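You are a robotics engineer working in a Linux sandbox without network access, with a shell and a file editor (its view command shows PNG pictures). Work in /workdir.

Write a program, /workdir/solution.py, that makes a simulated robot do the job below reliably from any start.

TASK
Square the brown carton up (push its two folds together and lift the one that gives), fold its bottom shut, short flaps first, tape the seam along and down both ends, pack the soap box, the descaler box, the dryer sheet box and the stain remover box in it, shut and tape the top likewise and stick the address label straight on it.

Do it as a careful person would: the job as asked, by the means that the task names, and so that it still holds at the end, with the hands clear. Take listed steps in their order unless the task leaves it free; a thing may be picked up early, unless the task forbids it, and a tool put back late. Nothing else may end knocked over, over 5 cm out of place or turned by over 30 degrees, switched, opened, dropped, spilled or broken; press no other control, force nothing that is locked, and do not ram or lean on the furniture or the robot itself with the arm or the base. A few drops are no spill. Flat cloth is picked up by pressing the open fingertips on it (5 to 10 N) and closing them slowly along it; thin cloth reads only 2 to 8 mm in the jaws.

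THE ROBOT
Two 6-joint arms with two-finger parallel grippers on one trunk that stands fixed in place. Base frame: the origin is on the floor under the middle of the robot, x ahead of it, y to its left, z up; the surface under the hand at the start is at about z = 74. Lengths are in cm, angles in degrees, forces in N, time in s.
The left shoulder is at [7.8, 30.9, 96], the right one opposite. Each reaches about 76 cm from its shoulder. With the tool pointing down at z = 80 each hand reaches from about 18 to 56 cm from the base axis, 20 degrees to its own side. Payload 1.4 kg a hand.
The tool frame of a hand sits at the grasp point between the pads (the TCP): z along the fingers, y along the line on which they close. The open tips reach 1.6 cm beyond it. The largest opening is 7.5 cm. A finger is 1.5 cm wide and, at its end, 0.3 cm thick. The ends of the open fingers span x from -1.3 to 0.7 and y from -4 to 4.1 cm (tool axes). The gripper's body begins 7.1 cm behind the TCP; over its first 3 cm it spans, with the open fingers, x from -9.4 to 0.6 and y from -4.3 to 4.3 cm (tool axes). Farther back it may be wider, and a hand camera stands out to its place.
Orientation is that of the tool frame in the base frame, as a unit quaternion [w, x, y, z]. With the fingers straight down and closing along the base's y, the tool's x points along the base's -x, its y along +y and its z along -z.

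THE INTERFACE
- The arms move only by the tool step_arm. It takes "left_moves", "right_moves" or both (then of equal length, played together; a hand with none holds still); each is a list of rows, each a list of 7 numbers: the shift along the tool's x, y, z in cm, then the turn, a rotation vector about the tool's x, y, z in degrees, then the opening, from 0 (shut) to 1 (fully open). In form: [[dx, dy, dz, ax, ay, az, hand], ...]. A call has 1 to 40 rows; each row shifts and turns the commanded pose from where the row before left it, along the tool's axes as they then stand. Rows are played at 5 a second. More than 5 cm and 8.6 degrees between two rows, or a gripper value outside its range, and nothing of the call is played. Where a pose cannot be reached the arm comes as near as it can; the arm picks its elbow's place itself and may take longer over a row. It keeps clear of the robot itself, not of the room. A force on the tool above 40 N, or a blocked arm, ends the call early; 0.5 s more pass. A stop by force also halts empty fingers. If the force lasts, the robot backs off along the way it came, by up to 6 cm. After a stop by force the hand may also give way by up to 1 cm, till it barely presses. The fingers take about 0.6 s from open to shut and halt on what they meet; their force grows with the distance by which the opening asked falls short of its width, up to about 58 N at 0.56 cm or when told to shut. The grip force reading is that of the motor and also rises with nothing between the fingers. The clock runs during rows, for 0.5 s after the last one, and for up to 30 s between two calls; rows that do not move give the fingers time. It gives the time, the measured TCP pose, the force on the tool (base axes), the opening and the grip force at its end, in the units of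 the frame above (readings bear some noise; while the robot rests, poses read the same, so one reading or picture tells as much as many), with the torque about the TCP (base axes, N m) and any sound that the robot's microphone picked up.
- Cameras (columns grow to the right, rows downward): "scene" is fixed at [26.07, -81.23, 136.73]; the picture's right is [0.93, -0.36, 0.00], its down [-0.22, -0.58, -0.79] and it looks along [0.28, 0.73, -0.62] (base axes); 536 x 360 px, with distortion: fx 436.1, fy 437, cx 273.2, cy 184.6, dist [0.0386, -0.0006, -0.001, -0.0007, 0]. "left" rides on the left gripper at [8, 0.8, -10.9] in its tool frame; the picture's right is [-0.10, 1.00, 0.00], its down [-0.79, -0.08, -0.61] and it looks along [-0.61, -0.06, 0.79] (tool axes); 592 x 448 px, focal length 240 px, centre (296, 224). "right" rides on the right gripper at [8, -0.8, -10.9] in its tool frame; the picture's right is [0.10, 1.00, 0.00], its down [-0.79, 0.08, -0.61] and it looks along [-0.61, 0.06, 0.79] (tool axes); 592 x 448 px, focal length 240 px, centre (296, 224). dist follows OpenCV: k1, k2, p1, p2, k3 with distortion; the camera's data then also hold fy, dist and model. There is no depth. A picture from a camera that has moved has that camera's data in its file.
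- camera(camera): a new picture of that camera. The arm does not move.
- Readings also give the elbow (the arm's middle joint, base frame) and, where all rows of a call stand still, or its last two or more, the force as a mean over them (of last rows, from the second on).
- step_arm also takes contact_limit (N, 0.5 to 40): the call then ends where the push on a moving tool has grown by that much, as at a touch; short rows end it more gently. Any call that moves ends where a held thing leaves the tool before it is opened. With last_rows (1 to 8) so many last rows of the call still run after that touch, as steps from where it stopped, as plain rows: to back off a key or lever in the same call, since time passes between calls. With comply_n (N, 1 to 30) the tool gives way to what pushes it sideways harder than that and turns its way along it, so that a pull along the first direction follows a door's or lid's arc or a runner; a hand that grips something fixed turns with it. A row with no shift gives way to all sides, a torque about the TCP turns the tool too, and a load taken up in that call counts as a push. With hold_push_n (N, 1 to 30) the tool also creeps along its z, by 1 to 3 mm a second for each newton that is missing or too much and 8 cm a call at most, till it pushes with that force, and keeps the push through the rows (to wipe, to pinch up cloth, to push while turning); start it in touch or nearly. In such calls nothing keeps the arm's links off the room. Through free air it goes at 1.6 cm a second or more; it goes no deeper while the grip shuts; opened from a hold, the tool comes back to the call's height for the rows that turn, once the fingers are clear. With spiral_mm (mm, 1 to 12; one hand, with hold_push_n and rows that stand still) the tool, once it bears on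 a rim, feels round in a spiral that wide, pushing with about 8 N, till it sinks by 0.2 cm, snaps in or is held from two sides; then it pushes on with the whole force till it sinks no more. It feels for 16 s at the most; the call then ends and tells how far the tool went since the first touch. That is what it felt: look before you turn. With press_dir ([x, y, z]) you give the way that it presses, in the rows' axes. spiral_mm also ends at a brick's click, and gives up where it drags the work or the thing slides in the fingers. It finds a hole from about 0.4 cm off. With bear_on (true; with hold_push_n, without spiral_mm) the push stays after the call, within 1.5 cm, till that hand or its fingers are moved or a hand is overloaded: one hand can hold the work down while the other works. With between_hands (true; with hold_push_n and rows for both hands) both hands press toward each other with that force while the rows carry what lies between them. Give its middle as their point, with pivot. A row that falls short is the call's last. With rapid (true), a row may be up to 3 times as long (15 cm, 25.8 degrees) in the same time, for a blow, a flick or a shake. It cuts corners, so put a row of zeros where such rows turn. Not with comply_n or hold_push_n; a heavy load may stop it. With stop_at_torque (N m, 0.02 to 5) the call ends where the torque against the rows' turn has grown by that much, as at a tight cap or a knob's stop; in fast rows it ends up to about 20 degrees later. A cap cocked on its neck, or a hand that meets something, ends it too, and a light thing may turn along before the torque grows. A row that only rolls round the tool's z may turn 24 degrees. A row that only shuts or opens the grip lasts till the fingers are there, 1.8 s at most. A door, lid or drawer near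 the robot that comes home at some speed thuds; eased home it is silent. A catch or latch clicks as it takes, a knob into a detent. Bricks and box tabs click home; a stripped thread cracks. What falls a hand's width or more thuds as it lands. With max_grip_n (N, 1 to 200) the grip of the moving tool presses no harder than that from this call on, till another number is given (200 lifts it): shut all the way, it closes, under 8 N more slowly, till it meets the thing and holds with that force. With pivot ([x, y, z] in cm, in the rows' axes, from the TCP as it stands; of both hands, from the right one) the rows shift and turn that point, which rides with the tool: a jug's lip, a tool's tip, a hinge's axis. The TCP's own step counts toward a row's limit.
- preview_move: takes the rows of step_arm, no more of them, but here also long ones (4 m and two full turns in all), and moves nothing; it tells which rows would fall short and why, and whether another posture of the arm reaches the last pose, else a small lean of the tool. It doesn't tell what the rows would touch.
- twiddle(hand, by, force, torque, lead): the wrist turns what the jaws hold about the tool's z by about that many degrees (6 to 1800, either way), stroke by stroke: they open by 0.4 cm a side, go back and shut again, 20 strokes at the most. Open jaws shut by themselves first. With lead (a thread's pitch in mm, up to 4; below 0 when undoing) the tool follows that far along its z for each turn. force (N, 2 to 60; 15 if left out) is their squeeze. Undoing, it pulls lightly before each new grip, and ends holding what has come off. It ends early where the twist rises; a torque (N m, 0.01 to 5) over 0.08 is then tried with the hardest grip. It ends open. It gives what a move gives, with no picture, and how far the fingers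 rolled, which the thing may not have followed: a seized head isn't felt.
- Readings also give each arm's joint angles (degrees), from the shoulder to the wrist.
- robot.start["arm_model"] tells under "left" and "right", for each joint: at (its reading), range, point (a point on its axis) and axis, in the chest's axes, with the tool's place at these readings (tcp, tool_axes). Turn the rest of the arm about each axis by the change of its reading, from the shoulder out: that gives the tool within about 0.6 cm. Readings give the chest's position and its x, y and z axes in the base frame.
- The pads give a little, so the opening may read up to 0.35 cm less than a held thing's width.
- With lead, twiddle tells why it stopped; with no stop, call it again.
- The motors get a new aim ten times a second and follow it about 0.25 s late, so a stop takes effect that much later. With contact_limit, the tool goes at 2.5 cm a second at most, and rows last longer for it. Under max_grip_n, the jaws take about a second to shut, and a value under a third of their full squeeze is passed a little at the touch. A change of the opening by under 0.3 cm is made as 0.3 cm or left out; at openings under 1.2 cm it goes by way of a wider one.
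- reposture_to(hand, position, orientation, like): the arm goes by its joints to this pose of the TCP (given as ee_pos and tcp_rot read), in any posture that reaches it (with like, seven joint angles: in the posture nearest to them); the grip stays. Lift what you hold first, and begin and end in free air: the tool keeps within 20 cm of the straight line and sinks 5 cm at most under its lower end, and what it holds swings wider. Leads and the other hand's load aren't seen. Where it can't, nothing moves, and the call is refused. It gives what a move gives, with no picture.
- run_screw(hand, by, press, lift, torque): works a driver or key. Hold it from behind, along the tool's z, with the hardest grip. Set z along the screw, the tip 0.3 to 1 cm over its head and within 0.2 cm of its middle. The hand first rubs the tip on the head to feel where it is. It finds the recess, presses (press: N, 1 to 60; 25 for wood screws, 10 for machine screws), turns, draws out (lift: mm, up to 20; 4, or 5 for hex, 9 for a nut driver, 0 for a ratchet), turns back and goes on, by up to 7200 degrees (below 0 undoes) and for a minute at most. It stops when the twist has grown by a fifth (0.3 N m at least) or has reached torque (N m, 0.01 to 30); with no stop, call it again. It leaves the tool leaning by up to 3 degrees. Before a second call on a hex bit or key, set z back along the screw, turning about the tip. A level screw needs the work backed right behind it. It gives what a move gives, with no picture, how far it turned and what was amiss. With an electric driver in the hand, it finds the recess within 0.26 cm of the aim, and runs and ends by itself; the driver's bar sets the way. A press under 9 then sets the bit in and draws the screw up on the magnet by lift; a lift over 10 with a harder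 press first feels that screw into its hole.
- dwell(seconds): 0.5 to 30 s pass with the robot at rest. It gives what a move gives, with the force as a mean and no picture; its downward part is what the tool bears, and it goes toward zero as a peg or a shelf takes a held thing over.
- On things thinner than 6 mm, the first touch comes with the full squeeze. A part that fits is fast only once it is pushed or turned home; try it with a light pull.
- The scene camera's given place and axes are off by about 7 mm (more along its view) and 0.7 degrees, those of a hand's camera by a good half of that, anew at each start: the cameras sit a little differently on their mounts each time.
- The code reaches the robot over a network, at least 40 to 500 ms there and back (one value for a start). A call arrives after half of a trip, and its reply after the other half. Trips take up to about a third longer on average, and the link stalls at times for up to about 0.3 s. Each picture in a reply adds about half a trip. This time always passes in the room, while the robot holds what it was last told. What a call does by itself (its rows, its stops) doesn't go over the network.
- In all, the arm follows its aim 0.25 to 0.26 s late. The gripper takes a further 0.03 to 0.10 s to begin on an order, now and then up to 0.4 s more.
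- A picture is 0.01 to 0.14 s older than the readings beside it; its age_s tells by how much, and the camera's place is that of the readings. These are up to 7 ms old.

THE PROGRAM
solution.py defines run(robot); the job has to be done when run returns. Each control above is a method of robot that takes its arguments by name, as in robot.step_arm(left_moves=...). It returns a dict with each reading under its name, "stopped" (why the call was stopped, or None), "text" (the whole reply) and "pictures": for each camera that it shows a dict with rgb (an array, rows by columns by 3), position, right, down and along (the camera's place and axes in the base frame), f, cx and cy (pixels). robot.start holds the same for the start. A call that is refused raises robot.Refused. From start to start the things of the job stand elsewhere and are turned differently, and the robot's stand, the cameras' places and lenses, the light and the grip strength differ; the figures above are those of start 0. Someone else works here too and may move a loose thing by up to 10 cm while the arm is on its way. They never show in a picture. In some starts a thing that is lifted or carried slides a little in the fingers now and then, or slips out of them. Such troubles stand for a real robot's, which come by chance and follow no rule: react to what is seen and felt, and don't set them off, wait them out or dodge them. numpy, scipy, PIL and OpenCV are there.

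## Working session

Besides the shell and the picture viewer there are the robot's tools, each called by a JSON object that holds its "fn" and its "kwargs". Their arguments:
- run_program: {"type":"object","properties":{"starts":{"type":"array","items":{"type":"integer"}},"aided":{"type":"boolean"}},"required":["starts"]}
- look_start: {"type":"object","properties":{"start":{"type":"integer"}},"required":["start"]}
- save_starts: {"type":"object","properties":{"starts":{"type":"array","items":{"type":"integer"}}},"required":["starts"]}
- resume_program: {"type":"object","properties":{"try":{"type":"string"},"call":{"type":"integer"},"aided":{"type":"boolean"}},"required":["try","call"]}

Start 0 reads:
t: 0.0
left_ee_pos: [28.2, 43.75, 95.45]
left_tcp_rot: [-0.001, -0.001, 1.0, 0.005]
left_force: [0.7, -1.2, -0.6]
left_moment: [0.0, 0.01, 0.01]
left_finger_gap: 7.51
left_gripper_force: 0.0
left_joint angles: [-27.0, 6.1, 0.0, 104.0, 69.7, 90.6, -26.9]
left_elbow: [10.3, 32.2, 122.29]
right_ee_pos: [29.51, -15.68, 100.94]
right_tcp_rot: [0.001, -0.002, 1.0, -0.001]
right_force: [0.1, 0.2, 0.1]
right_moment: [-0.01, 0.0, -0.01]
right_finger_gap: 7.51
right_gripper_force: 0.1
right_joint angles: [27.3, 9.4, 0.0, 87.7, 82.9, 90.2, 27.1]
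right_elbow: [11.6, -27.09, 122.03]
chest position: [-0.0, 0.03, 96.01]
chest axes: [[1.0, 0.0, 0.0], [0.0, 1.0, 0.0], [0.0, 0.0, 1.0]]
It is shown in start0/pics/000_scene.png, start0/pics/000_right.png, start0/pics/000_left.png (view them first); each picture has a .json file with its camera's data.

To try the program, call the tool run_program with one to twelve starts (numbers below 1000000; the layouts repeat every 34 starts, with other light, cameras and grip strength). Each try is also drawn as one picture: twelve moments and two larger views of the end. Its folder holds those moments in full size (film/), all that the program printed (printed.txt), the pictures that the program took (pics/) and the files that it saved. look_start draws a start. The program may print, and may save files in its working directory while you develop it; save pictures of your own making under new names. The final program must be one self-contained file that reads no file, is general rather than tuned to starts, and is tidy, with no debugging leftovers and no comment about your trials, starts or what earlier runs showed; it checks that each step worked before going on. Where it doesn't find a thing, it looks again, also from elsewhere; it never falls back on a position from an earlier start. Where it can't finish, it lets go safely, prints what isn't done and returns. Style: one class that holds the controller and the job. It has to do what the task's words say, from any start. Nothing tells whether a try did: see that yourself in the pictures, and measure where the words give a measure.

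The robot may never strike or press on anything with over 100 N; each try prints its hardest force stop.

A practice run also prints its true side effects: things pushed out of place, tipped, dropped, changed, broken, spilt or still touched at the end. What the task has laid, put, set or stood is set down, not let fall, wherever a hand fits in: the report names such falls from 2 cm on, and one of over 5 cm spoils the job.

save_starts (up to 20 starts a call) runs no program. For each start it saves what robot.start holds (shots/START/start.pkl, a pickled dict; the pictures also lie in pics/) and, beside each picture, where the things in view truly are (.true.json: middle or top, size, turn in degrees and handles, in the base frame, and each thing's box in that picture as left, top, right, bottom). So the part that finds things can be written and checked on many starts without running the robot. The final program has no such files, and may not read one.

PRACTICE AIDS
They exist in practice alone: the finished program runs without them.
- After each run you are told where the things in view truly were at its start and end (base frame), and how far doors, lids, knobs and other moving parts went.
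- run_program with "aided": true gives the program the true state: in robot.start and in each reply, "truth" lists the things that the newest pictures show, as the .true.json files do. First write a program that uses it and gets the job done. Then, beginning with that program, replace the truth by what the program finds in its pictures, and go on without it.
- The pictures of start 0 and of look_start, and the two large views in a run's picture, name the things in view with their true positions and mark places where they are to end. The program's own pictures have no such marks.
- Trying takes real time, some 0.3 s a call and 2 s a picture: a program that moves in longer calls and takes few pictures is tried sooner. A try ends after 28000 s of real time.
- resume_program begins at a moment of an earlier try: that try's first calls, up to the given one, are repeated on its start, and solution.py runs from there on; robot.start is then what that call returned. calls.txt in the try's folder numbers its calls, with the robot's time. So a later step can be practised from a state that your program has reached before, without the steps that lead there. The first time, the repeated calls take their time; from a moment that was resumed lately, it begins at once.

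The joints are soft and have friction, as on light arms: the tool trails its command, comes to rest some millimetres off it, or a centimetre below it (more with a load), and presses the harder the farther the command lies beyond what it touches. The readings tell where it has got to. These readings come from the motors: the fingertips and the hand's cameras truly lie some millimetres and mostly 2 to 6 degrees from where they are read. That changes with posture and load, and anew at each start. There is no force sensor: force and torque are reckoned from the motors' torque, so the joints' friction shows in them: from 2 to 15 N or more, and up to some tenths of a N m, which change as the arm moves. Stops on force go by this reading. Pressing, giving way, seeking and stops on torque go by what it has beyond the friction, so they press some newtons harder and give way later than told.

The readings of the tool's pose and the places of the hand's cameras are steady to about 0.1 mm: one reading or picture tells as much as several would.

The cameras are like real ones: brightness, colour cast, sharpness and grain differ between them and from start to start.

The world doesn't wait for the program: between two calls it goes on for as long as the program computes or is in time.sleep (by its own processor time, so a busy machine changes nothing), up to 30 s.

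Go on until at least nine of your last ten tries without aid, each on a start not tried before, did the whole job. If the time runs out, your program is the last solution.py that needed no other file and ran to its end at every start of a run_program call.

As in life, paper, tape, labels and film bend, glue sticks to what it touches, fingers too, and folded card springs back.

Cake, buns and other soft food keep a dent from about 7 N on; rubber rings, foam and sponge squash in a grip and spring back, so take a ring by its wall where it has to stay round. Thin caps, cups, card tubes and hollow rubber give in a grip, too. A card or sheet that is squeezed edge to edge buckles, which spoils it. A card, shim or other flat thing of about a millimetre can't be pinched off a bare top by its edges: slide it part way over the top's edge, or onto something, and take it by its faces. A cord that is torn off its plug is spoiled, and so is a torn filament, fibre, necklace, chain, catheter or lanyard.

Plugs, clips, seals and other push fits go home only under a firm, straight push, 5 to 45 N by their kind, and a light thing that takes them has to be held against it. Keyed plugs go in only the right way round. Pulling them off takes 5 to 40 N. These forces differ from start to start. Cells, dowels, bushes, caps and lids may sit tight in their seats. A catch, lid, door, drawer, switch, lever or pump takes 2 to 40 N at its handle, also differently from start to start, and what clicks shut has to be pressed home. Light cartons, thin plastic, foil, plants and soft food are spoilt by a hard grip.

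```bash
cd /workdir; ls -laR . | head -50; cat start0/pics/*.json; nproc; free -g; python3 -c "import cv2, scipy, numpy; print(cv2.__version__, scipy.__version__, numpy.__version__)"; pip list 2>/dev/null
```

```text
.:
total 16
drwxr-xr-x  4 agent agent 4096 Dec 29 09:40 .
drwxr-xr-x 22 root  root  4096 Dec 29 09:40 ..
drwxr-xr-x  2 agent agent 4096 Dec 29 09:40 pics
drwxr-xr-x  3 agent agent 4096 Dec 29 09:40 start0

./pics:
total 8
drwxr-xr-x 2 agent agent 4096 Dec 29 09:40 .
drwxr-xr-x 4 agent agent 4096 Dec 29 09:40 ..

./start0:
total 12
drwxr-xr-x 3 agent agent 4096 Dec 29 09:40 .
drwxr-xr-x 4 agent agent 4096 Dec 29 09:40 ..
drwxr-xr-x 2 agent agent 4096 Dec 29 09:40 pics

./start0/pics:
total 1128
drwxr-xr-x 2 agent agent   4096 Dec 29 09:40 .
drwxr-xr-x 3 agent agent   4096 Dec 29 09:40 ..
-rw-r--r-- 1 agent agent    196 Jan  1  1970 000_left.json
-rw-r--r-- 1 agent agent 411479 Jan  1  1970 000_left.png
-rw-r--r-- 1 agent agent    198 Jan  1  1970 000_right.json
-rw-r--r-- 1 agent agent 394579 Jan  1  1970 000_right.png
-rw-r--r-- 1 agent agent    276 Jan  1  1970 000_scene.json
-rw-r--r-- 1 agent agent 320675 Jan  1  1970 000_scene.png
{"position": [20.14, 44.31, 106.28], "right": [0.0952, 0.9954, 0.011], "down": [0.7885, -0.0821, 0.6095], "along": [0.6076, -0.0494, -0.7927], "f": 240.0, "cx": 296.0, "cy": 224.0, "age_s": 0.037}{"position": [21.42, -16.47, 111.68], "right": [-0.1015, 0.9948, -0.0023], "down": [0.7857, 0.0815, 0.6133], "along": [0.6103, 0.0605, -0.7898], "f": 240.0, "cx": 296.0, "cy": 224.0, "age_s": 0.028}{"position": [26.07, -81.23, 136.73], "right": [0.9328, -0.3605, 0.0], "down": [-0.2225, -0.5758, -0.7867], "along": [0.2836, 0.7338, -0.6173], "f": 436.1, "cx": 273.2, "cy": 184.6, "fy": 437.0, "dist": [0.0386, -0.0006, -0.001, -0.0007, 0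], "model": "radial", "age_s": 0.047}2
               total        used        free      shared  buff/cache   available
Mem:               3           0           3           0           0           3
Swap:              0           0           0
4.12.0 1.16.1 2.3.5
```

View /workdir/start0/pics/000_scene.png

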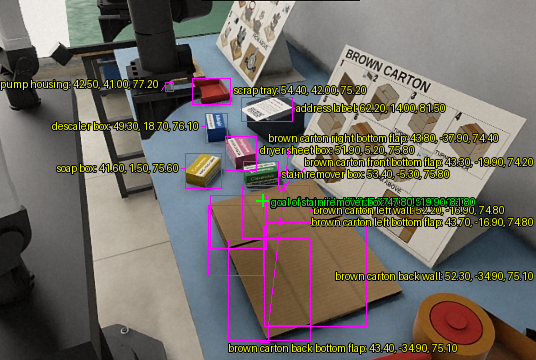

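View /workdir/start0/pics/000_right.png

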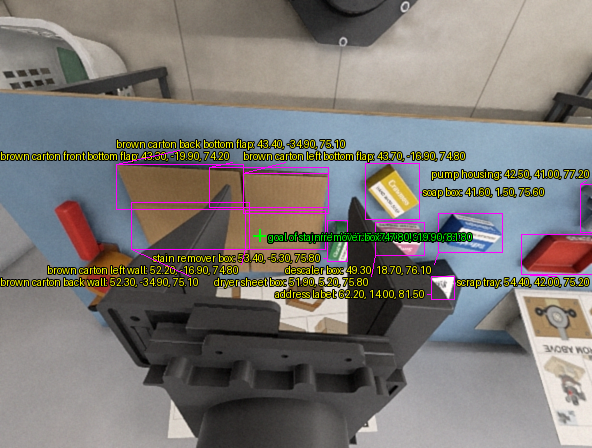

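View /workdir/start0/pics/000_left.png

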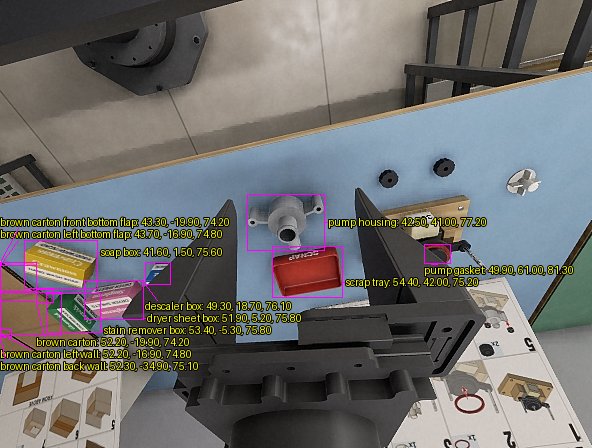

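{"fn": "save_starts", "kwargs": {"starts": [0,1,2,3,4,5,6,7,8,9,10,11,12,13,14,15,16,17,18,19]}}

```text
shots/0: start.pkl, pics/000_scene.true.json, pics/000_right.true.json, pics/000_left.true.json
shots/1: start.pkl, pics/000_scene.true.json, pics/000_right.true.json, pics/000_left.true.json
shots/2: start.pkl, pics/000_scene.true.json, pics/000_right.true.json, pics/000_left.true.json
shots/3: start.pkl, pics/000_scene.true.json, pics/000_right.true.json, pics/000_left.true.json
shots/4: start.pkl, pics/000_scene.true.json, pics/000_right.true.json, pics/000_left.true.json
shots/5: start.pkl, pics/000_scene.true.json, pics/000_right.true.json, pics/000_left.true.json
shots/6: start.pkl, pics/000_scene.true.json, pics/000_right.true.json, pics/000_left.true.json
shots/7: start.pkl, pics/000_scene.true.json, pics/000_right.true.json, pics/000_left.true.json
shots/8: start.pkl, pics/000_scene.true.json, pics/000_right.true.json, pics/000_left.true.json
shots/9: start.pkl, pics/000_scene.true.json, pics/000_right.true.json, pics/000_left.true.json
shots/10: start.pkl, pics/000_scene.true.json, pics/000_right.true.json, pics/000_left.true.json
shots/11: start.pkl, pics/000_scene.true.json, pics/000_right.true.json, pics/000_left.true.json
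shots/12: start.pkl, pics/000_scene.true.json, pics/000_right.true.json, pics/000_left.true.json
shots/13: start.pkl, pics/000_scene.true.json, pics/000_right.true.json, pics/000_left.true.json
shots/14: start.pkl, pics/000_scene.true.json, pics/000_right.true.json, pics/000_left.true.json
shots/15: start.pkl, pics/000_scene.true.json, pics/000_right.true.json, pics/000_left.true.json
shots/16: start.pkl, pics/000_scene.true.json, pics/000_right.true.json, pics/000_left.true.json
shots/17: start.pkl, pics/000_scene.true.json, pics/000_right.true.json, pics/000_left.true.json
shots/18: start.pkl, pics/000_scene.true.json, pics/000_right.true.json, pics/000_left.true.json
shots/19: start.pkl, pics/000_scene.true.json, pics/000_right.true.json, pics/000_left.true.json
```

{"fn": "save_starts", "kwargs": {"starts": [20,21,22,23,24,25,26,27,28,29,30,31,32,33]}}

```text
shots/20: start.pkl, pics/000_scene.true.json, pics/000_right.true.json, pics/000_left.true.json
shots/21: start.pkl, pics/000_scene.true.json, pics/000_right.true.json, pics/000_left.true.json
shots/22: start.pkl, pics/000_scene.true.json, pics/000_right.true.json, pics/000_left.true.json
shots/23: start.pkl, pics/000_scene.true.json, pics/000_right.true.json, pics/000_left.true.json
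shots/24: start.pkl, pics/000_scene.true.json, pics/000_right.true.json, pics/000_left.true.json
shots/25: start.pkl, pics/000_scene.true.json, pics/000_right.true.json, pics/000_left.true.json
shots/26: start.pkl, pics/000_scene.true.json, pics/000_right.true.json, pics/000_left.true.json
shots/27: start.pkl, pics/000_scene.true.json, pics/000_right.true.json, pics/000_left.true.json
shots/28: start.pkl, pics/000_scene.true.json, pics/000_right.true.json, pics/000_left.true.json
shots/29: start.pkl, pics/000_scene.true.json, pics/000_right.true.json, pics/000_left.true.json
shots/30: start.pkl, pics/000_scene.true.json, pics/000_right.true.json, pics/000_left.true.json
shots/31: start.pkl, pics/000_scene.true.json, pics/000_right.true.json, pics/000_left.true.json
shots/32: start.pkl, pics/000_scene.true.json, pics/000_right.true.json, pics/000_left.true.json
shots/33: start.pkl, pics/000_scene.true.json, pics/000_right.true.json, pics/000_left.true.json
```

```bash
cd /workdir; ls shots/0 shots/0/pics; cat shots/0/pics/000_scene.true.json; echo; cat shots/0/pics/000_right.true.json; python3 -c "
import pickle
d=pickle.load(open('shots/0/start.pkl','rb'))
for k,v in d.items():
    if k=='pictures':
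        for c,p in v.items(): print(c,{a:(b if a!='rgb' else b.shape) for a,b in p.items()})
    else: print(k,':',v)
"
```

```text
shots/0:
pics
start.pkl

shots/0/pics:
000_left.json
000_left.png
000_left.true.json
000_right.json
000_right.png
000_right.true.json
000_scene.json
000_scene.png
000_scene.true.json
{"time_s": 0.0, "things": [{"name": "brown carton", "centre": [52.2, -19.9, 74.2], "size": [21.0, 10.1, 0.4], "yaw": -90.0, "tilt": 0, "foot_top_z": [74.0, 74.3]}, {"name": "soap box", "centre": [41.6, 1.5, 75.6], "size": [8.2, 5.0, 3.2], "yaw": 46.0, "tilt": 0, "foot_top_z": [74.0, 77.2], "box": [185, 153, 221, 188]}, {"name": "brown carton inside", "top": [47.8, -19.9, 81.8], "size": [19.8, 13.8], "yaw": -90.0}, {"name": "descaler box", "centre": [49.3, 18.7, 76.1], "size": [8.0, 4.8, 4.2], "yaw": -100.0, "tilt": 0, "foot_top_z": [74.0, 78.2], "box": [205, 113, 227, 143]}, {"name": "dryer sheet box", "centre": [51.9, 5.2, 75.8], "size": [8.5, 5.2, 3.6], "yaw": -90.0, "tilt": 0, "foot_top_z": [74.0, 77.6], "box": [225, 136, 256, 170]}, {"name": "stain remover box", "centre": [53.4, -5.3, 75.8], "size": [7.5, 4.0, 3.6], "yaw": 174.0, "tilt": 0, "foot_top_z": [74.0, 77.6], "box": [243, 161, 278, 189]}, {"name": "address label", "centre": [62.2, 14.0, 81.5], "size": [7.6, 11.4, 0.0], "yaw": -75.0, "tilt": 0, "foot_top_z": [81.4, 81.6], "box": [241, 97, 292, 121]}, {"name": "pump housing", "centre": [42.5, 41.0, 77.2], "size": [11.5, 9.0, 6.4], "yaw": -90.0, "tilt": 0, "foot_top_z": [74.0, 80.4], "box": [165, 82, 173, 91]}, {"name": "brown carton left bottom flap", "centre": [43.7, -16.9, 74.8], "handles": [[40.8, -19.3, 74.9]], "moves": "turns", "axis": [0.0, -1.0, 0.03], "pivot": [47.6, -16.9, 74.8], "now": 0.0, "shut_open": [90.0, 0.0], "box": [210, 195, 266, 248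]}, {"name": "brown carton front bottom flap", "centre": [43.3, -19.9, 74.2], "handles": [[40.4, -16.5, 74.2]], "moves": "turns", "axis": [0.0, 1.0, 0.0], "pivot": [47.2, -19.9, 74.2], "now": 0.0, "shut_open": [90.0, 0.0], "box": [208, 205, 263, 275]}, {"name": "pump gasket", "centre": [49.9, 61.0, 81.3], "size": [6.0, 6.0, 0.3], "yaw": -90.0, "tilt": 0, "foot_top_z": [81.2, 81.5]}, {"name": "scrap tray", "centre": [54.4, 42.0, 75.2], "size": [12.0, 9.0, 2.5], "yaw": -90.0, "tilt": 0, "foot_top_z": [74.0, 76.5], "box": [192, 78, 230, 104]}, {"name": "brown carton left wall", "centre": [52.2, -16.9, 74.8], "moves": "turns", "axis": [-1.0, 0.0, 0.0], "pivot": [52.2, -24.4, 74.9], "now": 2.0, "shut_open": [90.0, 0.0], "box": [242, 185, 309, 238]}, {"name": "brown carton back bottom flap", "centre": [43.4, -34.9, 75.1], "handles": [[40.4, -38.3, 75.1]], "moves": "turns", "axis": [0.0, -1.0, 0.0], "pivot": [47.2, -34.9, 75.1], "now": 0.0, "shut_open": [90.0, 0.0], "box": [228, 239, 310, 340]}, {"name": "brown carton right bottom flap", "centre": [43.8, -37.9, 74.4], "handles": [[40.8, -35.5, 74.4]], "moves": "turns", "axis": [0.0, 1.0, -0.03], "pivot": [47.6, -37.9, 74.4], "now": -0.0, "shut_open": [90.0, 0.0], "box": [268, 325, 310, 340]}, {"name": "brown carton back wall", "centre": [52.3, -34.9, 75.1], "moves": "turns", "axis": [-1.0, 0.0, 0.0], "pivot": [52.3, -45.4, 74.9], "now": 178.0, "shut_open": [90.0, 0.0], "box": [264, 225, 366, 326]}]}
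{"time_s": 0.0, "things": [{"name": "brown carton", "centre": [52.2, -19.9, 74.2], "size": [21.0, 10.1, 0.4], "yaw": -90.0, "tilt": 0, "foot_top_z": [74.0, 74.3]}, {"name": "soap box", "centre": [41.6, 1.5, 75.6], "size": [8.2, 5.0, 3.2], "yaw": 46.0, "tilt": 0, "foot_top_z": [74.0, 77.2], "box": [365, 163, 419, 219]}, {"name": "brown carton inside", "top": [47.8, -19.9, 81.8], "size": [19.8, 13.8], "yaw": -90.0}, {"name": "descaler box", "centre": [49.3, 18.7, 76.1], "size": [8.0, 4.8, 4.2], "yaw": -100.0, "tilt": 0, "foot_top_z": [74.0, 78.2], "box": [438, 213, 502, 252]}, {"name": "dryer sheet box", "centre": [51.9, 5.2, 75.8], "size": [8.5, 5.2, 3.6], "yaw": -90.0, "tilt": 0, "foot_top_z": [74.0, 77.6], "box": [375, 222, 424, 255]}, {"name": "stain remover box", "centre": [53.4, -5.3, 75.8], "size": [7.5, 4.0, 3.6], "yaw": 174.0, "tilt": 0, "foot_top_z": [74.0, 77.6], "box": [327, 220, 347, 261]}, {"name": "address label", "centre": [62.2, 14.0, 81.5], "size": [7.6, 11.4, 0.0], "yaw": -75.0, "tilt": 0, "foot_top_z": [81.4, 81.6], "box": [431, 276, 454, 299]}, {"name": "pump housing", "centre": [42.5, 41.0, 77.2], "size": [11.5, 9.0, 6.4], "yaw": -90.0, "tilt": 0, "foot_top_z": [74.0, 80.4], "box": [580, 184, 592, 232]}, {"name": "brown carton left bottom flap", "centre": [43.7, -16.9, 74.8], "handles": [[40.8, -19.3, 74.9]], "moves": "turns", "axis": [0.0, -1.0, 0.03], "pivot": [47.6, -16.9, 74.8], "now": 0.0, "shut_open": [90.0, 0.0], "box": [243, 173, 328, 213]}, {"name": "brown carton front bottom flap", "centre": [43.3, -19.9, 74.2], "handles": [[40.4, -16.5, 74.2]], "moves": "turns", "axis": [0.0, 1.0, 0.0], "pivot": [47.2, -19.9, 74.2], "now": 0.0, "shut_open": [90.0, 0.0], "box": [209, 167, 328, 207]}, {"name": "pump gasket", "centre": [49.9, 61.0, 81.3], "size":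 [6.0, 6.0, 0.3], "yaw": -90.0, "tilt": 0, "foot_top_z": [81.2, 81.5]}, {"name": "scrap tray", "centre": [54.4, 42.0, 75.2], "size": [12.0, 9.0, 2.5], "yaw": -90.0, "tilt": 0, "foot_top_z": [74.0, 76.5], "box": [521, 234, 592, 274]}, {"name": "brown carton left wall", "centre": [52.2, -16.9, 74.8], "moves": "turns", "axis": [-1.0, 0.0, 0.0], "pivot": [52.2, -24.4, 74.9], "now": 2.0, "shut_open": [90.0, 0.0], "box": [245, 210, 325, 249]}, {"name": "brown carton back bottom flap", "centre": [43.4, -34.9, 75.1], "handles": [[40.4, -38.3, 75.1]], "moves": "turns", "axis": [0.0, -1.0, 0.0], "pivot": [47.2, -34.9, 75.1], "now": 0.0, "shut_open": [90.0, 0.0], "box": [116, 164, 243, 209]}, {"name": "brown carton right bottom flap", "centre": [43.8, -37.9, 74.4], "handles": [[40.8, -35.5, 74.4]], "moves": "turns", "axis": [0.0, 1.0, -0.03], "pivot": [47.6, -37.9, 74.4], "now": -0.0, "shut_open": [90.0, 0.0]}, {"name": "brown carton back wall", "centre": [52.3, -34.9, 75.1], "moves": "turns", "axis": [-1.0, 0.0, 0.0], "pivot": [52.3, -45.4, 74.9], "now": 178.0, "shut_open": [90.0, 0.0], "box": [131, 202, 249, 249]}]}stopped : None
text : t: 0.0
left_ee_pos: [28.2, 43.75, 95.45]
left_tcp_rot: [-0.001, -0.001, 1.0, 0.005]
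left_force: [0.7, -1.2, -0.6]
left_moment: [0.0, 0.01, 0.01]
left_finger_gap: 7.51
left_gripper_force: 0.0
left_joint angles: [-27.0, 6.1, 0.0, 104.0, 69.7, 90.6, -26.9]
left_elbow: [10.3, 32.2, 122.29]
right_ee_pos: [29.51, -15.68, 100.94]
right_tcp_rot: [0.001, -0.002, 1.0, -0.001]
right_force: [0.1, 0.2, 0.1]
right_moment: [-0.01, 0.0, -0.01]
right_finger_gap: 7.51
right_gripper_force: 0.1
right_joint angles: [27.3, 9.4, 0.0, 87.7, 82.9, 90.2, 27.1]
right_elbow: [11.6, -27.09, 122.03]
chest position: [-0.0, 0.03, 96.01]
chest axes: [[1.0, 0.0, 0.0], [0.0, 1.0, 0.0], [0.0, 0.0, 1.0]]
t : 0.0
left_ee_pos : [28.2, 43.75, 95.45]
left_tcp_rot : [-0.001, -0.001, 1.0, 0.005]
left_force : [0.7, -1.2, -0.6]
left_moment : [0.0, 0.01, 0.01]
left_finger_gap : 7.51
left_gripper_force : 0.0
left_joint angles : [-27.0, 6.1, 0.0, 104.0, 69.7, 90.6, -26.9]
left_elbow : [10.3, 32.2, 122.29]
right_ee_pos : [29.51, -15.68, 100.94]
right_tcp_rot : [0.001, -0.002, 1.0, -0.001]
right_force : [0.1, 0.2, 0.1]
right_moment : [-0.01, 0.0, -0.01]
right_finger_gap : 7.51
right_gripper_force : 0.1
right_joint angles : [27.3, 9.4, 0.0, 87.7, 82.9, 90.2, 27.1]
right_elbow : [11.6, -27.09, 122.03]
chest position : [-0.0, 0.03, 96.01]
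chest axes : [[1.0, 0.0, 0.0], [0.0, 1.0, 0.0], [0.0, 0.0, 1.0]]
scene {'position': array([ 26.07, -81.23, 136.73]), 'right': array([ 0.9328, -0.3605,  0.    ]), 'down': array([-0.2225, -0.5758, -0.7867]), 'along': array([ 0.2836,  0.7338, -0.6173]), 'f': 436.1, 'cx': 273.2, 'cy': 184.6, 'fy': 437.0, 'dist': array([ 0.0386, -0.0006, -0.001 , -0.0007,  0.    ]), 'model': 'radial', 'age_s': 0.047, 'rgb': (360, 536, 3)}
right {'position': array([ 21.42, -16.47, 111.68]), 'right': array([-0.1015,  0.9948, -0.0023]), 'down': array([0.7857, 0.0815, 0.6133]), 'along': array([ 0.6103,  0.0605, -0.7898]), 'f': 240.0, 'cx': 296.0, 'cy': 224.0, 'age_s': 0.028, 'rgb': (448, 592, 3)}
left {'position': array([ 20.14,  44.31, 106.28]), 'right': array([0.0952, 0.9954, 0.011 ]), 'down': array([ 0.7885, -0.0821,  0.6095]), 'along': array([ 0.6076, -0.0494, -0.7927]), 'f': 240.0, 'cx': 296.0, 'cy': 224.0, 'age_s': 0.037, 'rgb': (448, 592, 3)}
arm_model : {'left': {'at': [-27.03, 6.08, 0.0, 104.04, 69.7, 90.64, -26.93], 'range': [[-148.0, 173.0], [-88.0, 118.0], [0.0, 0.0], [2.0, 175.0], [-88.0, 88.0], [2.0, 178.0], [-118.0, 118.0]], 'point': [[6.0, 30.0, -4.09], [7.78, 30.91, 0.0], [7.78, 30.91, 0.0], [10.27, 32.18, 26.25], [32.6, 43.57, 23.45], [36.14, 45.38, 16.07], [32.62, 43.62, 12.52]], 'axis': [[0.0, 0.0, -1.0], [-0.4545, 0.8907, 0.0], [0.0, 0.0, 0.0], [-0.4545, 0.8907, 0.0], [-0.4545, 0.8907, 0.0], [0.8907, 0.4545, 0.0031], [0.0023, -0.0113, 0.9999]], 'slides': [False, False, False, False, False, False, False], 'tcp': [28.18, 43.76, -0.56], 'tool_axes': [[-1.0, -0.0019, 0.0023], [-0.0019, 0.9999, 0.0113], [-0.0023, 0.0113, -0.9999]]}, 'right': {'at': [27.29, 9.42, 0.0, 87.67, 82.9, 90.15, 27.1], 'range': [[-148.0, 173.0], [-88.0, 118.0], [0.0, 0.0], [2.0, 175.0], [-88.0, 88.0], [2.0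, 178.0], [-118.0, 118.0]], 'point': [[6.0, -30.0, -4.09], [7.78, -29.08, 0.0], [7.78, -29.08, 0.0], [11.62, -27.1, 26.04], [33.88, -15.61, 28.97], [37.39, -13.8, 21.57], [33.89, -15.62, 18.04]], 'axis': [[0.0, 0.0, 1.0], [-0.4585, 0.8887, 0.0], [0.0, 0.0, 0.0], [-0.4585, 0.8887, 0.0], [-0.4585, 0.8887, 0.0], [-0.8887, -0.4585, -0.0002], [0.0014, -0.0023, -1.0]], 'slides': [False, False, False, False, False, False, False], 'tcp': [29.51, -15.67, 4.94], 'tool_axes': [[-1.0, -0.0034, -0.0014], [-0.0034, 1.0, -0.0023], [0.0014, -0.0023, -1.0]]}}
```

```bash
cd /workdir; mkdir -p tmp; cat > tools_mont.py <<'E'
import pickle,cv2,numpy as np,sys
def mont(ims,cols,fn):
    h=max(i.shape[0] for i in ims);w=max(i.shape[1] for i in ims)
    rows=(len(ims)+cols-1)//cols
    M=np.zeros((rows*h,cols*w,3),np.uint8)
    for k,i in enumerate(ims):
        M[k//cols*h:k//cols*h+i.shape[0],k%cols*w:k%cols*w+i.shape[1]]=i
    cv2.imwrite(fn,M)
if __name__=='__main__':
  for g in range(3):
    ims=[]
    for s in range(g*12,min(34,g*12+12)):
        d=pickle.load(open(f'shots/{s}/start.pkl','rb'))
        im=d['pictures']['scene']['rgb'][:,:,::-1].copy()
        cv2.putText(im,str(s),(5,25),0,0.8,(0,0,255),2)
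        ims.append(im)
    mont(ims,3,f'tmp/scene{g}.png')
E
python3 tools_mont.py
python3 - <<'E'
import json,pickle
for s in range(34):
    T={}
    for c in ['scene','right','left']:
        for t in json.load(open(f'/workdir/shots/{s}/pics/000_{c}.true.json'))['things']:
            T[t['name']]=t
    d=pickle.load(open(f'/workdir/shots/{s}/start.pkl','rb'))
    print(s, d['left_ee_pos'],d['right_ee_pos'],d['chest position'],d['pictures']['scene']['position'])
    for n,t in T.items():
        if 'size' in t and ('pump' not in n): print('    ',n,t.get('centre',t.get('top')),t['size'],t['yaw'])
    if s>5: break
E
```

```text
0 [28.2, 43.75, 95.45] [29.51, -15.68, 100.94] [-0.0, 0.03, 96.01] [ 26.07 -81.23 136.73]
     brown carton [52.2, -19.9, 74.2] [21.0, 10.1, 0.4] -90.0
     soap box [41.6, 1.5, 75.6] [8.2, 5.0, 3.2] 46.0
     brown carton inside [47.8, -19.9, 81.8] [19.8, 13.8] -90.0
     descaler box [49.3, 18.7, 76.1] [8.0, 4.8, 4.2] -100.0
     dryer sheet box [51.9, 5.2, 75.8] [8.5, 5.2, 3.6] -90.0
     stain remover box [53.4, -5.3, 75.8] [7.5, 4.0, 3.6] 174.0
     address label [62.2, 14.0, 81.5] [7.6, 11.4, 0.0] -75.0
     scrap tray [54.4, 42.0, 75.2] [12.0, 9.0, 2.5] -90.0
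1 [29.82, 40.52, 95.25] [32.47, -22.64, 95.46] [0.01, -0.01, 96.0] [  7.88  71.32 194.09]
     brown carton [39.8, -24.8, 74.2] [21.0, 10.1, 0.4] -104.0
     soap box [32.0, 0.8, 75.6] [8.2, 5.0, 3.2] -64.0
     brown carton inside [35.5, -23.7, 81.8] [19.8, 13.8] -104.0
     descaler box [47.8, 8.6, 76.1] [8.0, 4.8, 4.2] -116.0
     dryer sheet box [42.7, -4.9, 75.8] [8.5, 5.2, 3.6] 171.0
     stain remover box [60.8, -8.0, 75.8] [7.5, 4.0, 3.6] 2.0
     address label [59.2, 6.3, 81.5] [7.6, 11.4, 0.0] -98.0
2 [32.52, 22.13, 98.26] [32.43, -8.01, 95.4] [-0.02, 0.02, 95.99] [ 30.3  -71.01 136.42]
     soap box [37.3, 10.6, 75.6] [8.2, 5.0, 3.2] 88.0
     brown carton inside [45.9, -2.5, 81.8] [19.8, 13.8] -110.0
     descaler box [66.3, 7.9, 76.1] [8.0, 4.8, 4.2] -6.0
     dryer sheet box [46.7, 20.6, 75.8] [8.5, 5.2, 3.6] 69.0
     stain remover box [68.1, -3.6, 75.8] [7.5, 4.0, 3.6] -58.0
     address label [62.3, 26.5, 81.5] [7.6, 11.4, 0.0] -93.0
3 [30.25, 25.26, 99.54] [32.24, -8.34, 95.45] [0.02, -0.01, 96.0] [ 12.17 -62.76 136.89]
     brown carton [42.4, -1.5, 74.2] [21.0, 10.1, 0.4] -90.0
     soap box [29.6, 16.2, 75.6] [8.2, 5.0, 3.2] 169.0
     brown carton inside [37.9, -1.5, 81.8] [19.8, 13.8] -90.0
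     descaler box [44.7, 35.2, 76.1] [8.0, 4.8, 4.2] 68.0
     dryer sheet box [46.5, 22.9, 75.8] [8.5, 5.2, 3.6] 116.0
     stain remover box [57.9, 13.4, 75.8] [7.5, 4.0, 3.6] -13.0
     address label [56.9, 25.5, 81.5] [7.6, 11.4, 0.0] -90.0
4 [24.57, 48.12, 98.47] [26.73, -5.71, 95.47] [-0.01, 0.02, 95.99] [ 25.59 -77.45 141.96]
     brown carton [43.9, -8.8, 74.2] [21.0, 10.1, 0.4] -110.0
     soap box [39.7, 9.1, 75.6] [8.2, 5.0, 3.2] -115.0
     brown carton inside [39.7, -7.3, 81.8] [19.8, 13.8] -110.0
     descaler box [31.6, 24.0, 76.1] [8.0, 4.8, 4.2] -61.0
     dryer sheet box [43.8, 24.2, 75.8] [8.5, 5.2, 3.6] 146.0
     stain remover box [60.3, 6.7, 75.8] [7.5, 4.0, 3.6] -17.0
     address label [57.3, 17.7, 81.5] [7.6, 11.4, 0.0] -91.0
5 [27.72, 44.37, 95.5] [30.41, -13.64, 95.51] [0.02, -0.01, 96.02] [  5.95 -93.31 174.14]
     brown carton [42.9, -19.4, 74.2] [21.0, 10.1, 0.4] -86.0
     soap box [51.4, 2.0, 75.6] [8.2, 5.0, 3.2] 73.0
     brown carton inside [38.5, -19.7, 81.8] [19.8, 13.8] -86.0
     descaler box [40.3, 8.5, 76.1] [8.0, 4.8, 4.2] -115.0
     dryer sheet box [37.3, 21.9, 75.8] [8.5, 5.2, 3.6] 61.0
     stain remover box [61.7, 0.7, 75.8] [7.5, 4.0, 3.6] 58.0
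     address label [57.2, 18.5, 81.5] [7.6, 11.4, 0.0] -90.0
6 [31.04, 24.26, 95.51] [26.66, -5.98, 95.46] [0.01, 0.0, 96.0] [ 21.25 -58.17 145.01]
     soap box [45.5, 37.3, 75.6] [8.2, 5.0, 3.2] -130.0
     brown carton inside [45.8, -1.0, 81.8] [19.8, 13.8] -104.0
     descaler box [35.2, 30.3, 76.1] [8.0, 4.8, 4.2] -104.0
     dryer sheet box [32.4, 17.2, 75.8] [8.5, 5.2, 3.6] -148.0
     stain remover box [46.7, 24.9, 75.8] [7.5, 4.0, 3.6] -168.0
     address label [56.9, 19.6, 81.5] [7.6, 11.4, 0.0] -92.0
     label feeder [59.5, 19.5, 77.7] [12.0, 11.8, 7.5] -92.0
```

View /workdir/tmp/scene0.png

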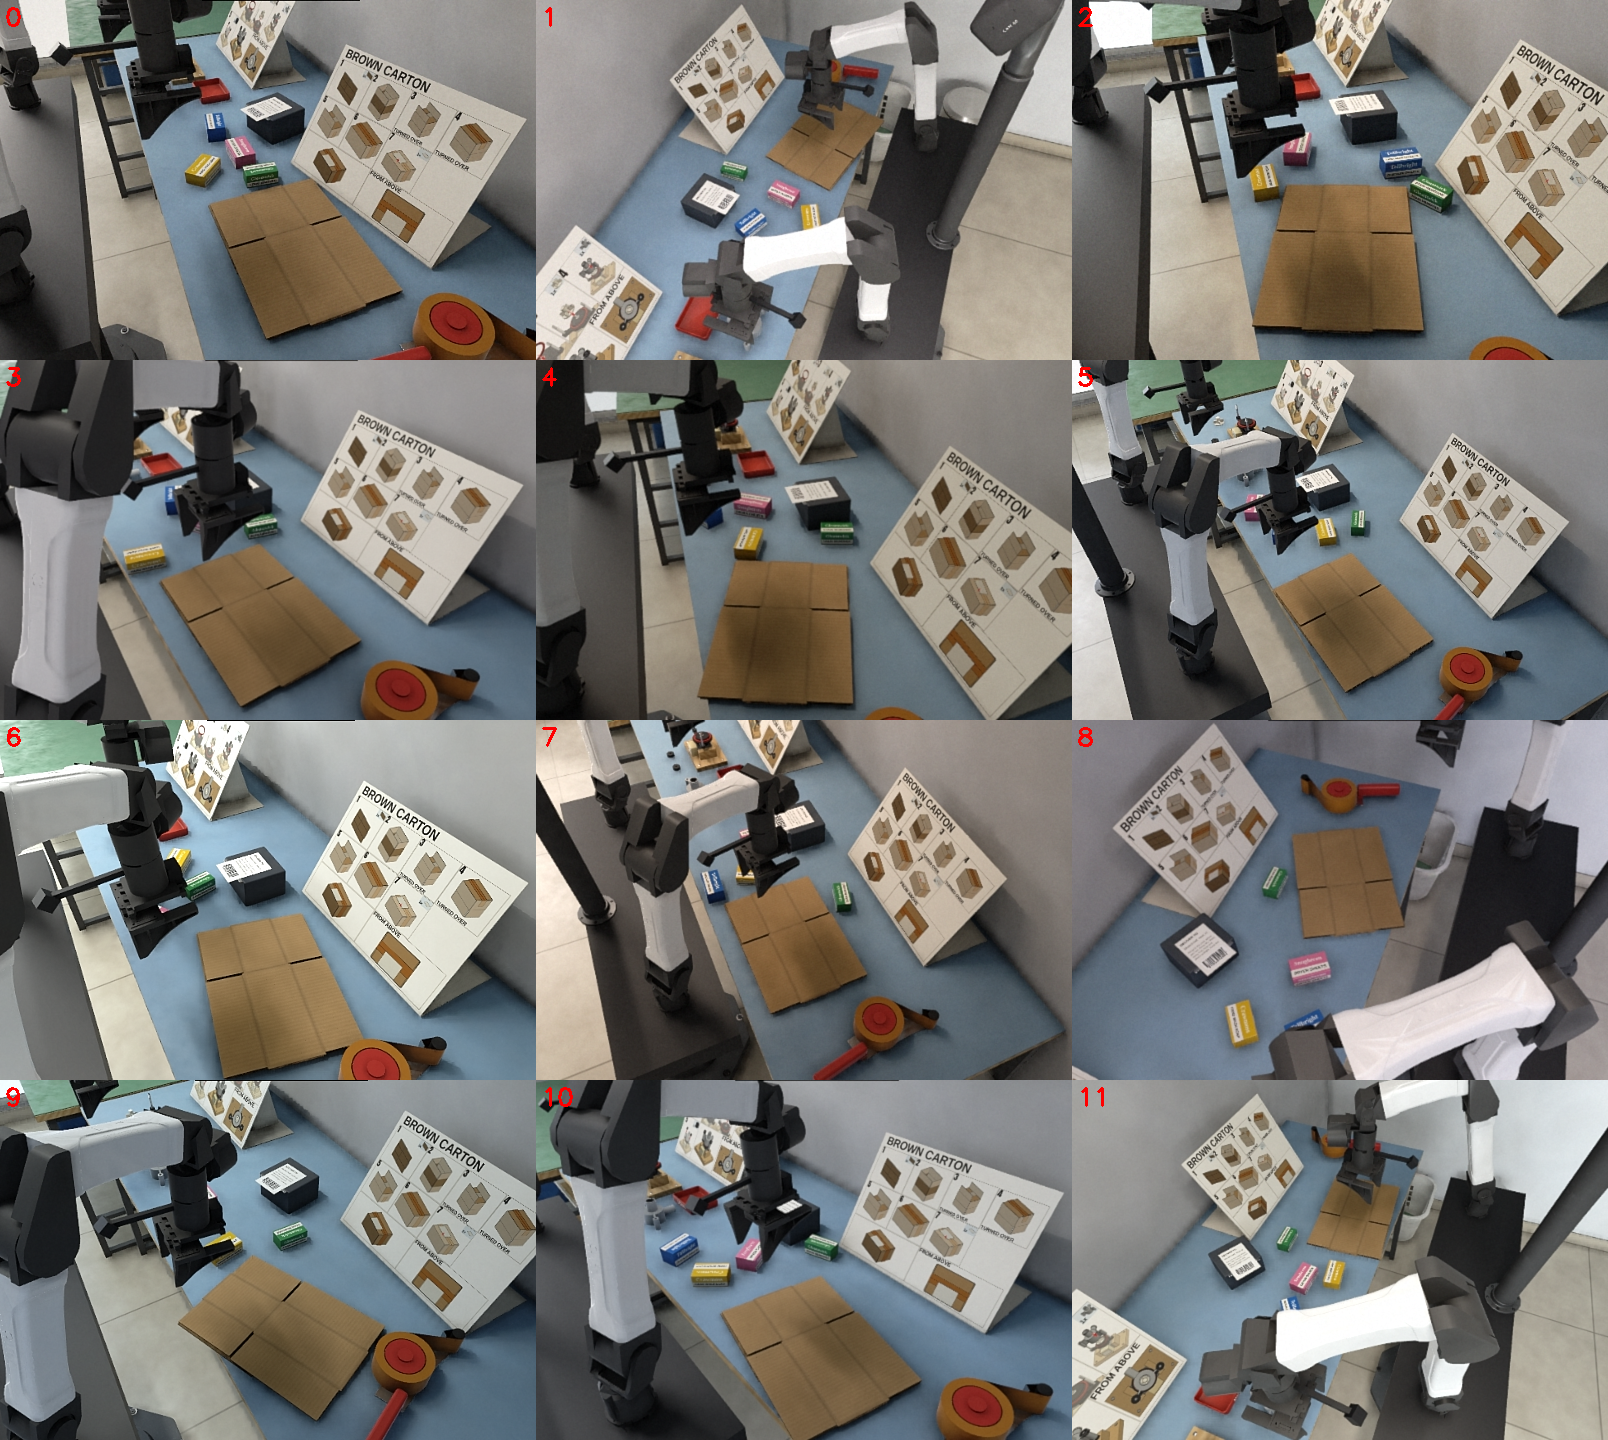

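```bash
cd /workdir; python3 - <<'E'
import json,pickle
names={}
for s in range(34):
    T={}
    for c in ['scene','right','left']:
        for t in json.load(open(f'/workdir/shots/{s}/pics/000_{c}.true.json'))['things']:
            T[t['name']]=t
            names.setdefault(t['name'],t)
    def f(n):
        if n not in T: return '   -'.ljust(18)
        t=T[n];c=t.get('centre',t.get('top'))
        return ('%5.1f %5.1f %4d |'%(c[0],c[1],t['yaw']))
    print('%2d'%s,*[f(n) for n in ['brown carton inside','tape gun','soap box','descaler box','dryer sheet box','stain remover box','address label','scrap tray']])
for n,t in names.items(): print(t)
E
```

```text
 0  47.8 -19.9  -90 |    -                41.6   1.5   46 |  49.3  18.7 -100 |  51.9   5.2  -90 |  53.4  -5.3  174 |  62.2  14.0  -75 |  54.4  42.0  -90 |
 1  35.5 -23.7 -104 |    -                32.0   0.8  -64 |  47.8   8.6 -116 |  42.7  -4.9  171 |  60.8  -8.0    2 |  59.2   6.3  -98 |    -              
 2  45.9  -2.5 -110 |    -                37.3  10.6   88 |  66.3   7.9   -6 |  46.7  20.6   69 |  68.1  -3.6  -58 |  62.3  26.5  -93 |    -              
 3  37.9  -1.5  -90 |    -                29.6  16.2  169 |  44.7  35.2   68 |  46.5  22.9  116 |  57.9  13.4  -13 |  56.9  25.5  -90 |    -              
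 4  39.7  -7.3 -110 |    -                39.7   9.1 -115 |  31.6  24.0  -61 |  43.8  24.2  146 |  60.3   6.7  -17 |  57.3  17.7  -91 |    -              
 5  38.5 -19.7  -86 |    -                51.4   2.0   73 |  40.3   8.5 -115 |  37.3  21.9   61 |  61.7   0.7   58 |  57.2  18.5  -90 |    -              
 6  45.8  -1.0 -104 |    -                45.5  37.3 -130 |  35.2  30.3 -104 |  32.4  17.2 -148 |  46.7  24.9 -168 |  56.9  19.6  -92 |    -              
 7  32.9 -11.5  -90 |    -                35.1   4.5  -27 |  23.8   4.6  -94 |  41.5  18.4 -179 |  54.8 -13.0   73 |  51.9  15.5  -90 |    -              
 8  39.0 -11.1  -62 |    -                52.6  30.5  129 |  39.1  27.6 -132 |  44.3  13.9 -144 |  62.4  -6.6   93 |  66.0  19.8 -112 |  54.4  52.0  -90 |
 9  41.8 -13.7  -68 |    -                47.8   6.8   13 |  43.4  22.3   71 |  51.6  28.0   92 |  64.0   2.1  178 |  70.2  17.1  -79 |  59.4  47.0  -90 |
10  36.3 -21.6 -101 |    -                34.7   1.4  140 |  33.5  14.9 -163 |  46.4   1.5   32 |  61.4  -7.3  109 |  59.2   6.2  -86 |    -              
11  38.9 -18.9  -85 |    -                41.1   2.0   99 |  47.1  18.9  130 |  49.2   6.7  -94 |  61.0  -5.5   92 |  67.4  11.2 -120 |    -              
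12  47.9 -21.5  -90 |    -                44.9  -3.5   -2 |  48.1  14.3    3 |  54.8   2.3  -74 |  72.5  -8.1 -169 |  66.9   5.5  -90 |    -              
13  42.9  -6.5  -90 |    -                39.9  11.5   -2 |  54.6   8.6 -160 |  53.4  19.6 -100 |  67.2  -9.9  179 |  61.9  20.5  -90 |  54.4  52.0  -90 |
14  42.7 -16.3  -74 |    -                44.5   4.3    6 |  48.9  23.3   90 |  45.1  12.7 -161 |  67.8  -8.4  -22 |  58.6  21.6  -76 |    -              
15  35.9 -18.7  -68 |    -                28.0   8.0   99 |  39.0  13.5  116 |  37.0   0.8  -86 |  54.5  -1.3  100 |  52.6  11.5  -64 |    -              
16  40.5  -4.7 -117 |    -                42.7  13.0   82 |  38.8  26.7   29 |  59.0   9.3  103 |  63.9  -8.3  -77 |  50.2  27.6 -104 |    -              
17  39.9 -14.8  -84 |    -                36.7   5.4   15 |  41.0  15.3  126 |  57.0  16.0   83 |  52.6   3.5 -176 |  66.2  10.4  -78 |  54.4  47.0  -90 |
18  37.9  -5.5  -80 |    -                47.8  17.3   61 |  39.7  28.0  -88 |  64.6   5.1  -11 |  66.8  -7.3  -59 |  61.8  23.3 -114 |  54.4  52.0  -90 |
19  47.9 -16.5  -90 |    -                41.3   1.0  145 |  46.7  18.7  -14 |  51.3   6.1  -77 |  71.2 -18.5  -30 |  66.9  10.5  -90 |    -              
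20  38.6 -24.3  -98 |    -                33.8  -4.4  -31 |  33.6  15.4  103 |  48.1   2.7   94 |  61.2 -13.8  135 |  58.6   8.4  -81 |    -              
21  40.1 -16.1  -82 |    -                35.9   7.8   -7 |  34.5  21.1   41 |  48.4   4.5  -70 |  47.5  17.2  136 |  60.0  10.5  -76 |  49.4  42.0  -90 |
22  45.4 -14.9  -87 |    -                40.0  23.3 -100 |  56.0   4.8  112 |  42.9   5.3  142 |  68.8 -19.2 -118 |  72.8   7.4  -65 |    -              
23  32.9 -21.5  -90 |    -                31.3  -5.0  165 |  31.8  10.8  104 |  42.6  -5.5  162 |  55.6 -12.2  167 |  51.9   5.5  -90 |    -              
24  35.4  -3.7  -80 |    -                32.9  14.8   18 |  34.2  28.0  114 |  45.5  27.6   -8 |  57.6   4.1  -57 |  55.6  17.8  -85 |    -              
25  29.9 -17.9  -77 |    -                32.8   2.1    1 |  44.7  21.0   69 |  45.8   8.8 -138 |  60.5 -26.7  -71 |  58.1   8.0  -94 |    -              
26  37.9 -16.5  -90 |    -                33.6  18.5  -46 |  53.9  -0.8  165 |  47.0  14.9  172 |  63.4 -12.4 -158 |  56.9  10.5  -90 |  49.4  42.0  -90 |
27  40.9 -25.6  -58 |    -                43.2  -2.4  -86 |  49.3  14.6   13 |  38.3  11.1   36 |  64.5 -18.6  -12 |  58.9   7.6  -93 |  54.4  37.0  -90 |
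28  40.1 -12.0  -83 |    -                58.6  26.0  147 |  47.1  20.3  -29 |  49.2  10.4  -10 |  67.3  -3.0  -79 |  70.3  17.0 -111 |    -              
29  42.7 -13.3  -62 |    -                48.2   6.8    3 |  35.6   7.1  -98 |  39.1  17.9   86 |  67.1  -6.9   49 |  60.4  11.4 -118 |    -              
30  44.9 -17.8  -83 |    -                41.9  21.1  101 |  36.3  -1.3 -130 |  47.5   7.6  154 |  68.0  -2.9 -156 |  63.0  11.2 -117 |    -              
31  26.5 -11.8  -89 |    -                30.9  27.6   11 |  44.2  21.8    0 |  36.7   6.1   80 |  52.7  -1.2  115 |  56.0  17.1  -91 |  44.4  47.0  -90 |
32  42.9 -11.5  -90 |    -                38.8  24.2  113 |  38.0  10.7  -46 |  52.2  19.1  152 |  63.8  -1.0   73 |  61.9  15.5  -90 |    -              
33  33.8 -13.7 -102 |    -                42.1  15.2   97 |  32.3   5.1 -165 |  29.9  23.3   62 |  45.6   2.4 -145 |  55.0  18.1  -87 |    -              
{'name': 'brown carton', 'centre': [52.2, -19.9, 74.2], 'size': [21.0, 10.1, 0.4], 'yaw': -90.0, 'tilt': 0, 'foot_top_z': [74.0, 74.3]}
{'name': 'soap box', 'centre': [41.6, 1.5, 75.6], 'size': [8.2, 5.0, 3.2], 'yaw': 46.0, 'tilt': 0, 'foot_top_z': [74.0, 77.2], 'box': [185, 153, 221, 188]}
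{'name': 'brown carton inside', 'top': [47.8, -19.9, 81.8], 'size': [19.8, 13.8], 'yaw': -90.0}
{'name': 'descaler box', 'centre': [49.3, 18.7, 76.1], 'size': [8.0, 4.8, 4.2], 'yaw': -100.0, 'tilt': 0, 'foot_top_z': [74.0, 78.2], 'box': [205, 113, 227, 143]}
{'name': 'dryer sheet box', 'centre': [51.9, 5.2, 75.8], 'size': [8.5, 5.2, 3.6], 'yaw': -90.0, 'tilt': 0, 'foot_top_z': [74.0, 77.6], 'box': [225, 136, 256, 170]}
{'name': 'stain remover box', 'centre': [53.4, -5.3, 75.8], 'size': [7.5, 4.0, 3.6], 'yaw': 174.0, 'tilt': 0, 'foot_top_z': [74.0, 77.6], 'box': [243, 161, 278, 189]}
{'name': 'address label', 'centre': [62.2, 14.0, 81.5], 'size': [7.6, 11.4, 0.0], 'yaw': -75.0, 'tilt': 0, 'foot_top_z': [81.4, 81.6], 'box': [241, 97, 292, 121]}
{'name': 'pump housing', 'centre': [42.5, 41.0, 77.2], 'size': [11.5, 9.0, 6.4], 'yaw': -90.0, 'tilt': 0, 'foot_top_z': [74.0, 80.4], 'box': [165, 82, 173, 91]}
{'name': 'brown carton left bottom flap', 'centre': [43.7, -16.9, 74.8], 'handles': [[40.8, -19.3, 74.9]], 'moves': 'turns', 'axis': [0.0, -1.0, 0.03], 'pivot': [47.6, -16.9, 74.8], 'now': 0.0, 'shut_open': [90.0, 0.0], 'box': [210, 195, 266, 248]}
{'name': 'brown carton front bottom flap', 'centre': [43.3, -19.9, 74.2], 'handles': [[40.4, -16.5, 74.2]], 'moves': 'turns', 'axis': [0.0, 1.0, 0.0], 'pivot': [47.2, -19.9, 74.2], 'now': 0.0, 'shut_open': [90.0, 0.0], 'box': [208, 205, 263, 275]}
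{'name': 'pump gasket', 'centre': [49.9, 61.0, 81.3], 'size': [6.0, 6.0, 0.3], 'yaw': -90.0, 'tilt': 0, 'foot_top_z': [81.2, 81.5]}
{'name': 'scrap tray', 'centre': [54.4, 42.0, 75.2], 'size': [12.0, 9.0, 2.5], 'yaw': -90.0, 'tilt': 0, 'foot_top_z': [74.0, 76.5], 'box': [192, 78, 230, 104]}
{'name': 'brown carton left wall', 'centre': [52.2, -16.9, 74.8], 'moves': 'turns', 'axis': [-1.0, 0.0, 0.0], 'pivot': [52.2, -24.4, 74.9], 'now': 2.0, 'shut_open': [90.0, 0.0], 'box': [242, 185, 309, 238]}
{'name': 'brown carton back bottom flap', 'centre': [43.4, -34.9, 75.1], 'handles': [[40.4, -38.3, 75.1]], 'moves': 'turns', 'axis': [0.0, -1.0, 0.0], 'pivot': [47.2, -34.9, 75.1], 'now': 0.0, 'shut_open': [90.0, 0.0], 'box': [228, 239, 310, 340]}
{'name': 'brown carton right bottom flap', 'centre': [43.8, -37.9, 74.4], 'handles': [[40.8, -35.5, 74.4]], 'moves': 'turns', 'axis': [0.0, 1.0, -0.03], 'pivot': [47.6, -37.9, 74.4], 'now': -0.0, 'shut_open': [90.0, 0.0], 'box': [268, 325, 310, 340]}
{'name': 'brown carton back wall', 'centre': [52.3, -34.9, 75.1], 'moves': 'turns', 'axis': [-1.0, 0.0, 0.0], 'pivot': [52.3, -45.4, 74.9], 'now': 178.0, 'shut_open': [90.0, 0.0], 'box': [264, 225, 366, 326]}
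{'name': 'brown carton left top flap', 'centre': [48.8, -24.0, 74.8], 'handles': [[51.6, -24.8, 74.8]], 'moves': 'turns', 'axis': [0.25, 0.97, -0.03], 'pivot': [45.1, -23.1, 74.8], 'now': 0.0, 'shut_open': [90.0, 0.0], 'box': [230, 128, 273, 166]}
{'name': 'brown carton front top flap', 'centre': [48.4, -27.0, 74.2], 'handles': [[51.3, -27.8, 74.2]], 'moves': 'turns', 'axis': [-0.25, -0.97, 0.0], 'pivot': [44.7, -26.1, 74.2], 'now': 0.0, 'shut_open': [90.0, 0.0], 'box': [229, 128, 272, 166]}
{'name': 'brown carton right wall', 'centre': [44.0, -21.0, 74.4], 'moves': 'turns', 'axis': [-0.94, 0.34, 0.0], 'pivot': [46.5, -13.9, 74.3], 'now': 2.0, 'shut_open': [90.0, 0.0], 'box': [233, 330, 298, 333]}
{'name': 'brown carton back top flap', 'centre': [53.4, -21.1, 75.1], 'handles': [[56.2, -22.1, 75.1]], 'moves': 'turns', 'axis': [0.34, 0.94, 0.0], 'pivot': [49.8, -19.8, 75.1], 'now': 0.0, 'shut_open': [90.0, 0.0], 'box': [300, 234, 352, 332]}
{'name': 'brown carton right top flap', 'centre': [52.0, -23.8, 74.4], 'handles': [[54.8, -24.8, 74.4]], 'moves': 'turns', 'axis': [-0.34, -0.94, 0.03], 'pivot': [48.4, -22.5, 74.4], 'now': -0.0, 'shut_open': [90.0, 0.0], 'box': [300, 330, 348, 334]}
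{'name': 'label feeder', 'centre': [59.5, 19.5, 77.7], 'size': [12.0, 11.8, 7.5], 'yaw': -92.0, 'tilt': 0, 'foot_top_z': [74.0, 81.5], 'box': [223, 127, 285, 186]}
{'name': 'red tape gun', 'centre': [55.4, -46.5, 76.9], 'size': [30.7, 12.5, 5.8], 'yaw': 22.0, 'tilt': 0, 'foot_top_z': [74.0, 79.8], 'handles': [[47.3, -51.5, 76.9]], 'box': [228, 54, 328, 94]}
```

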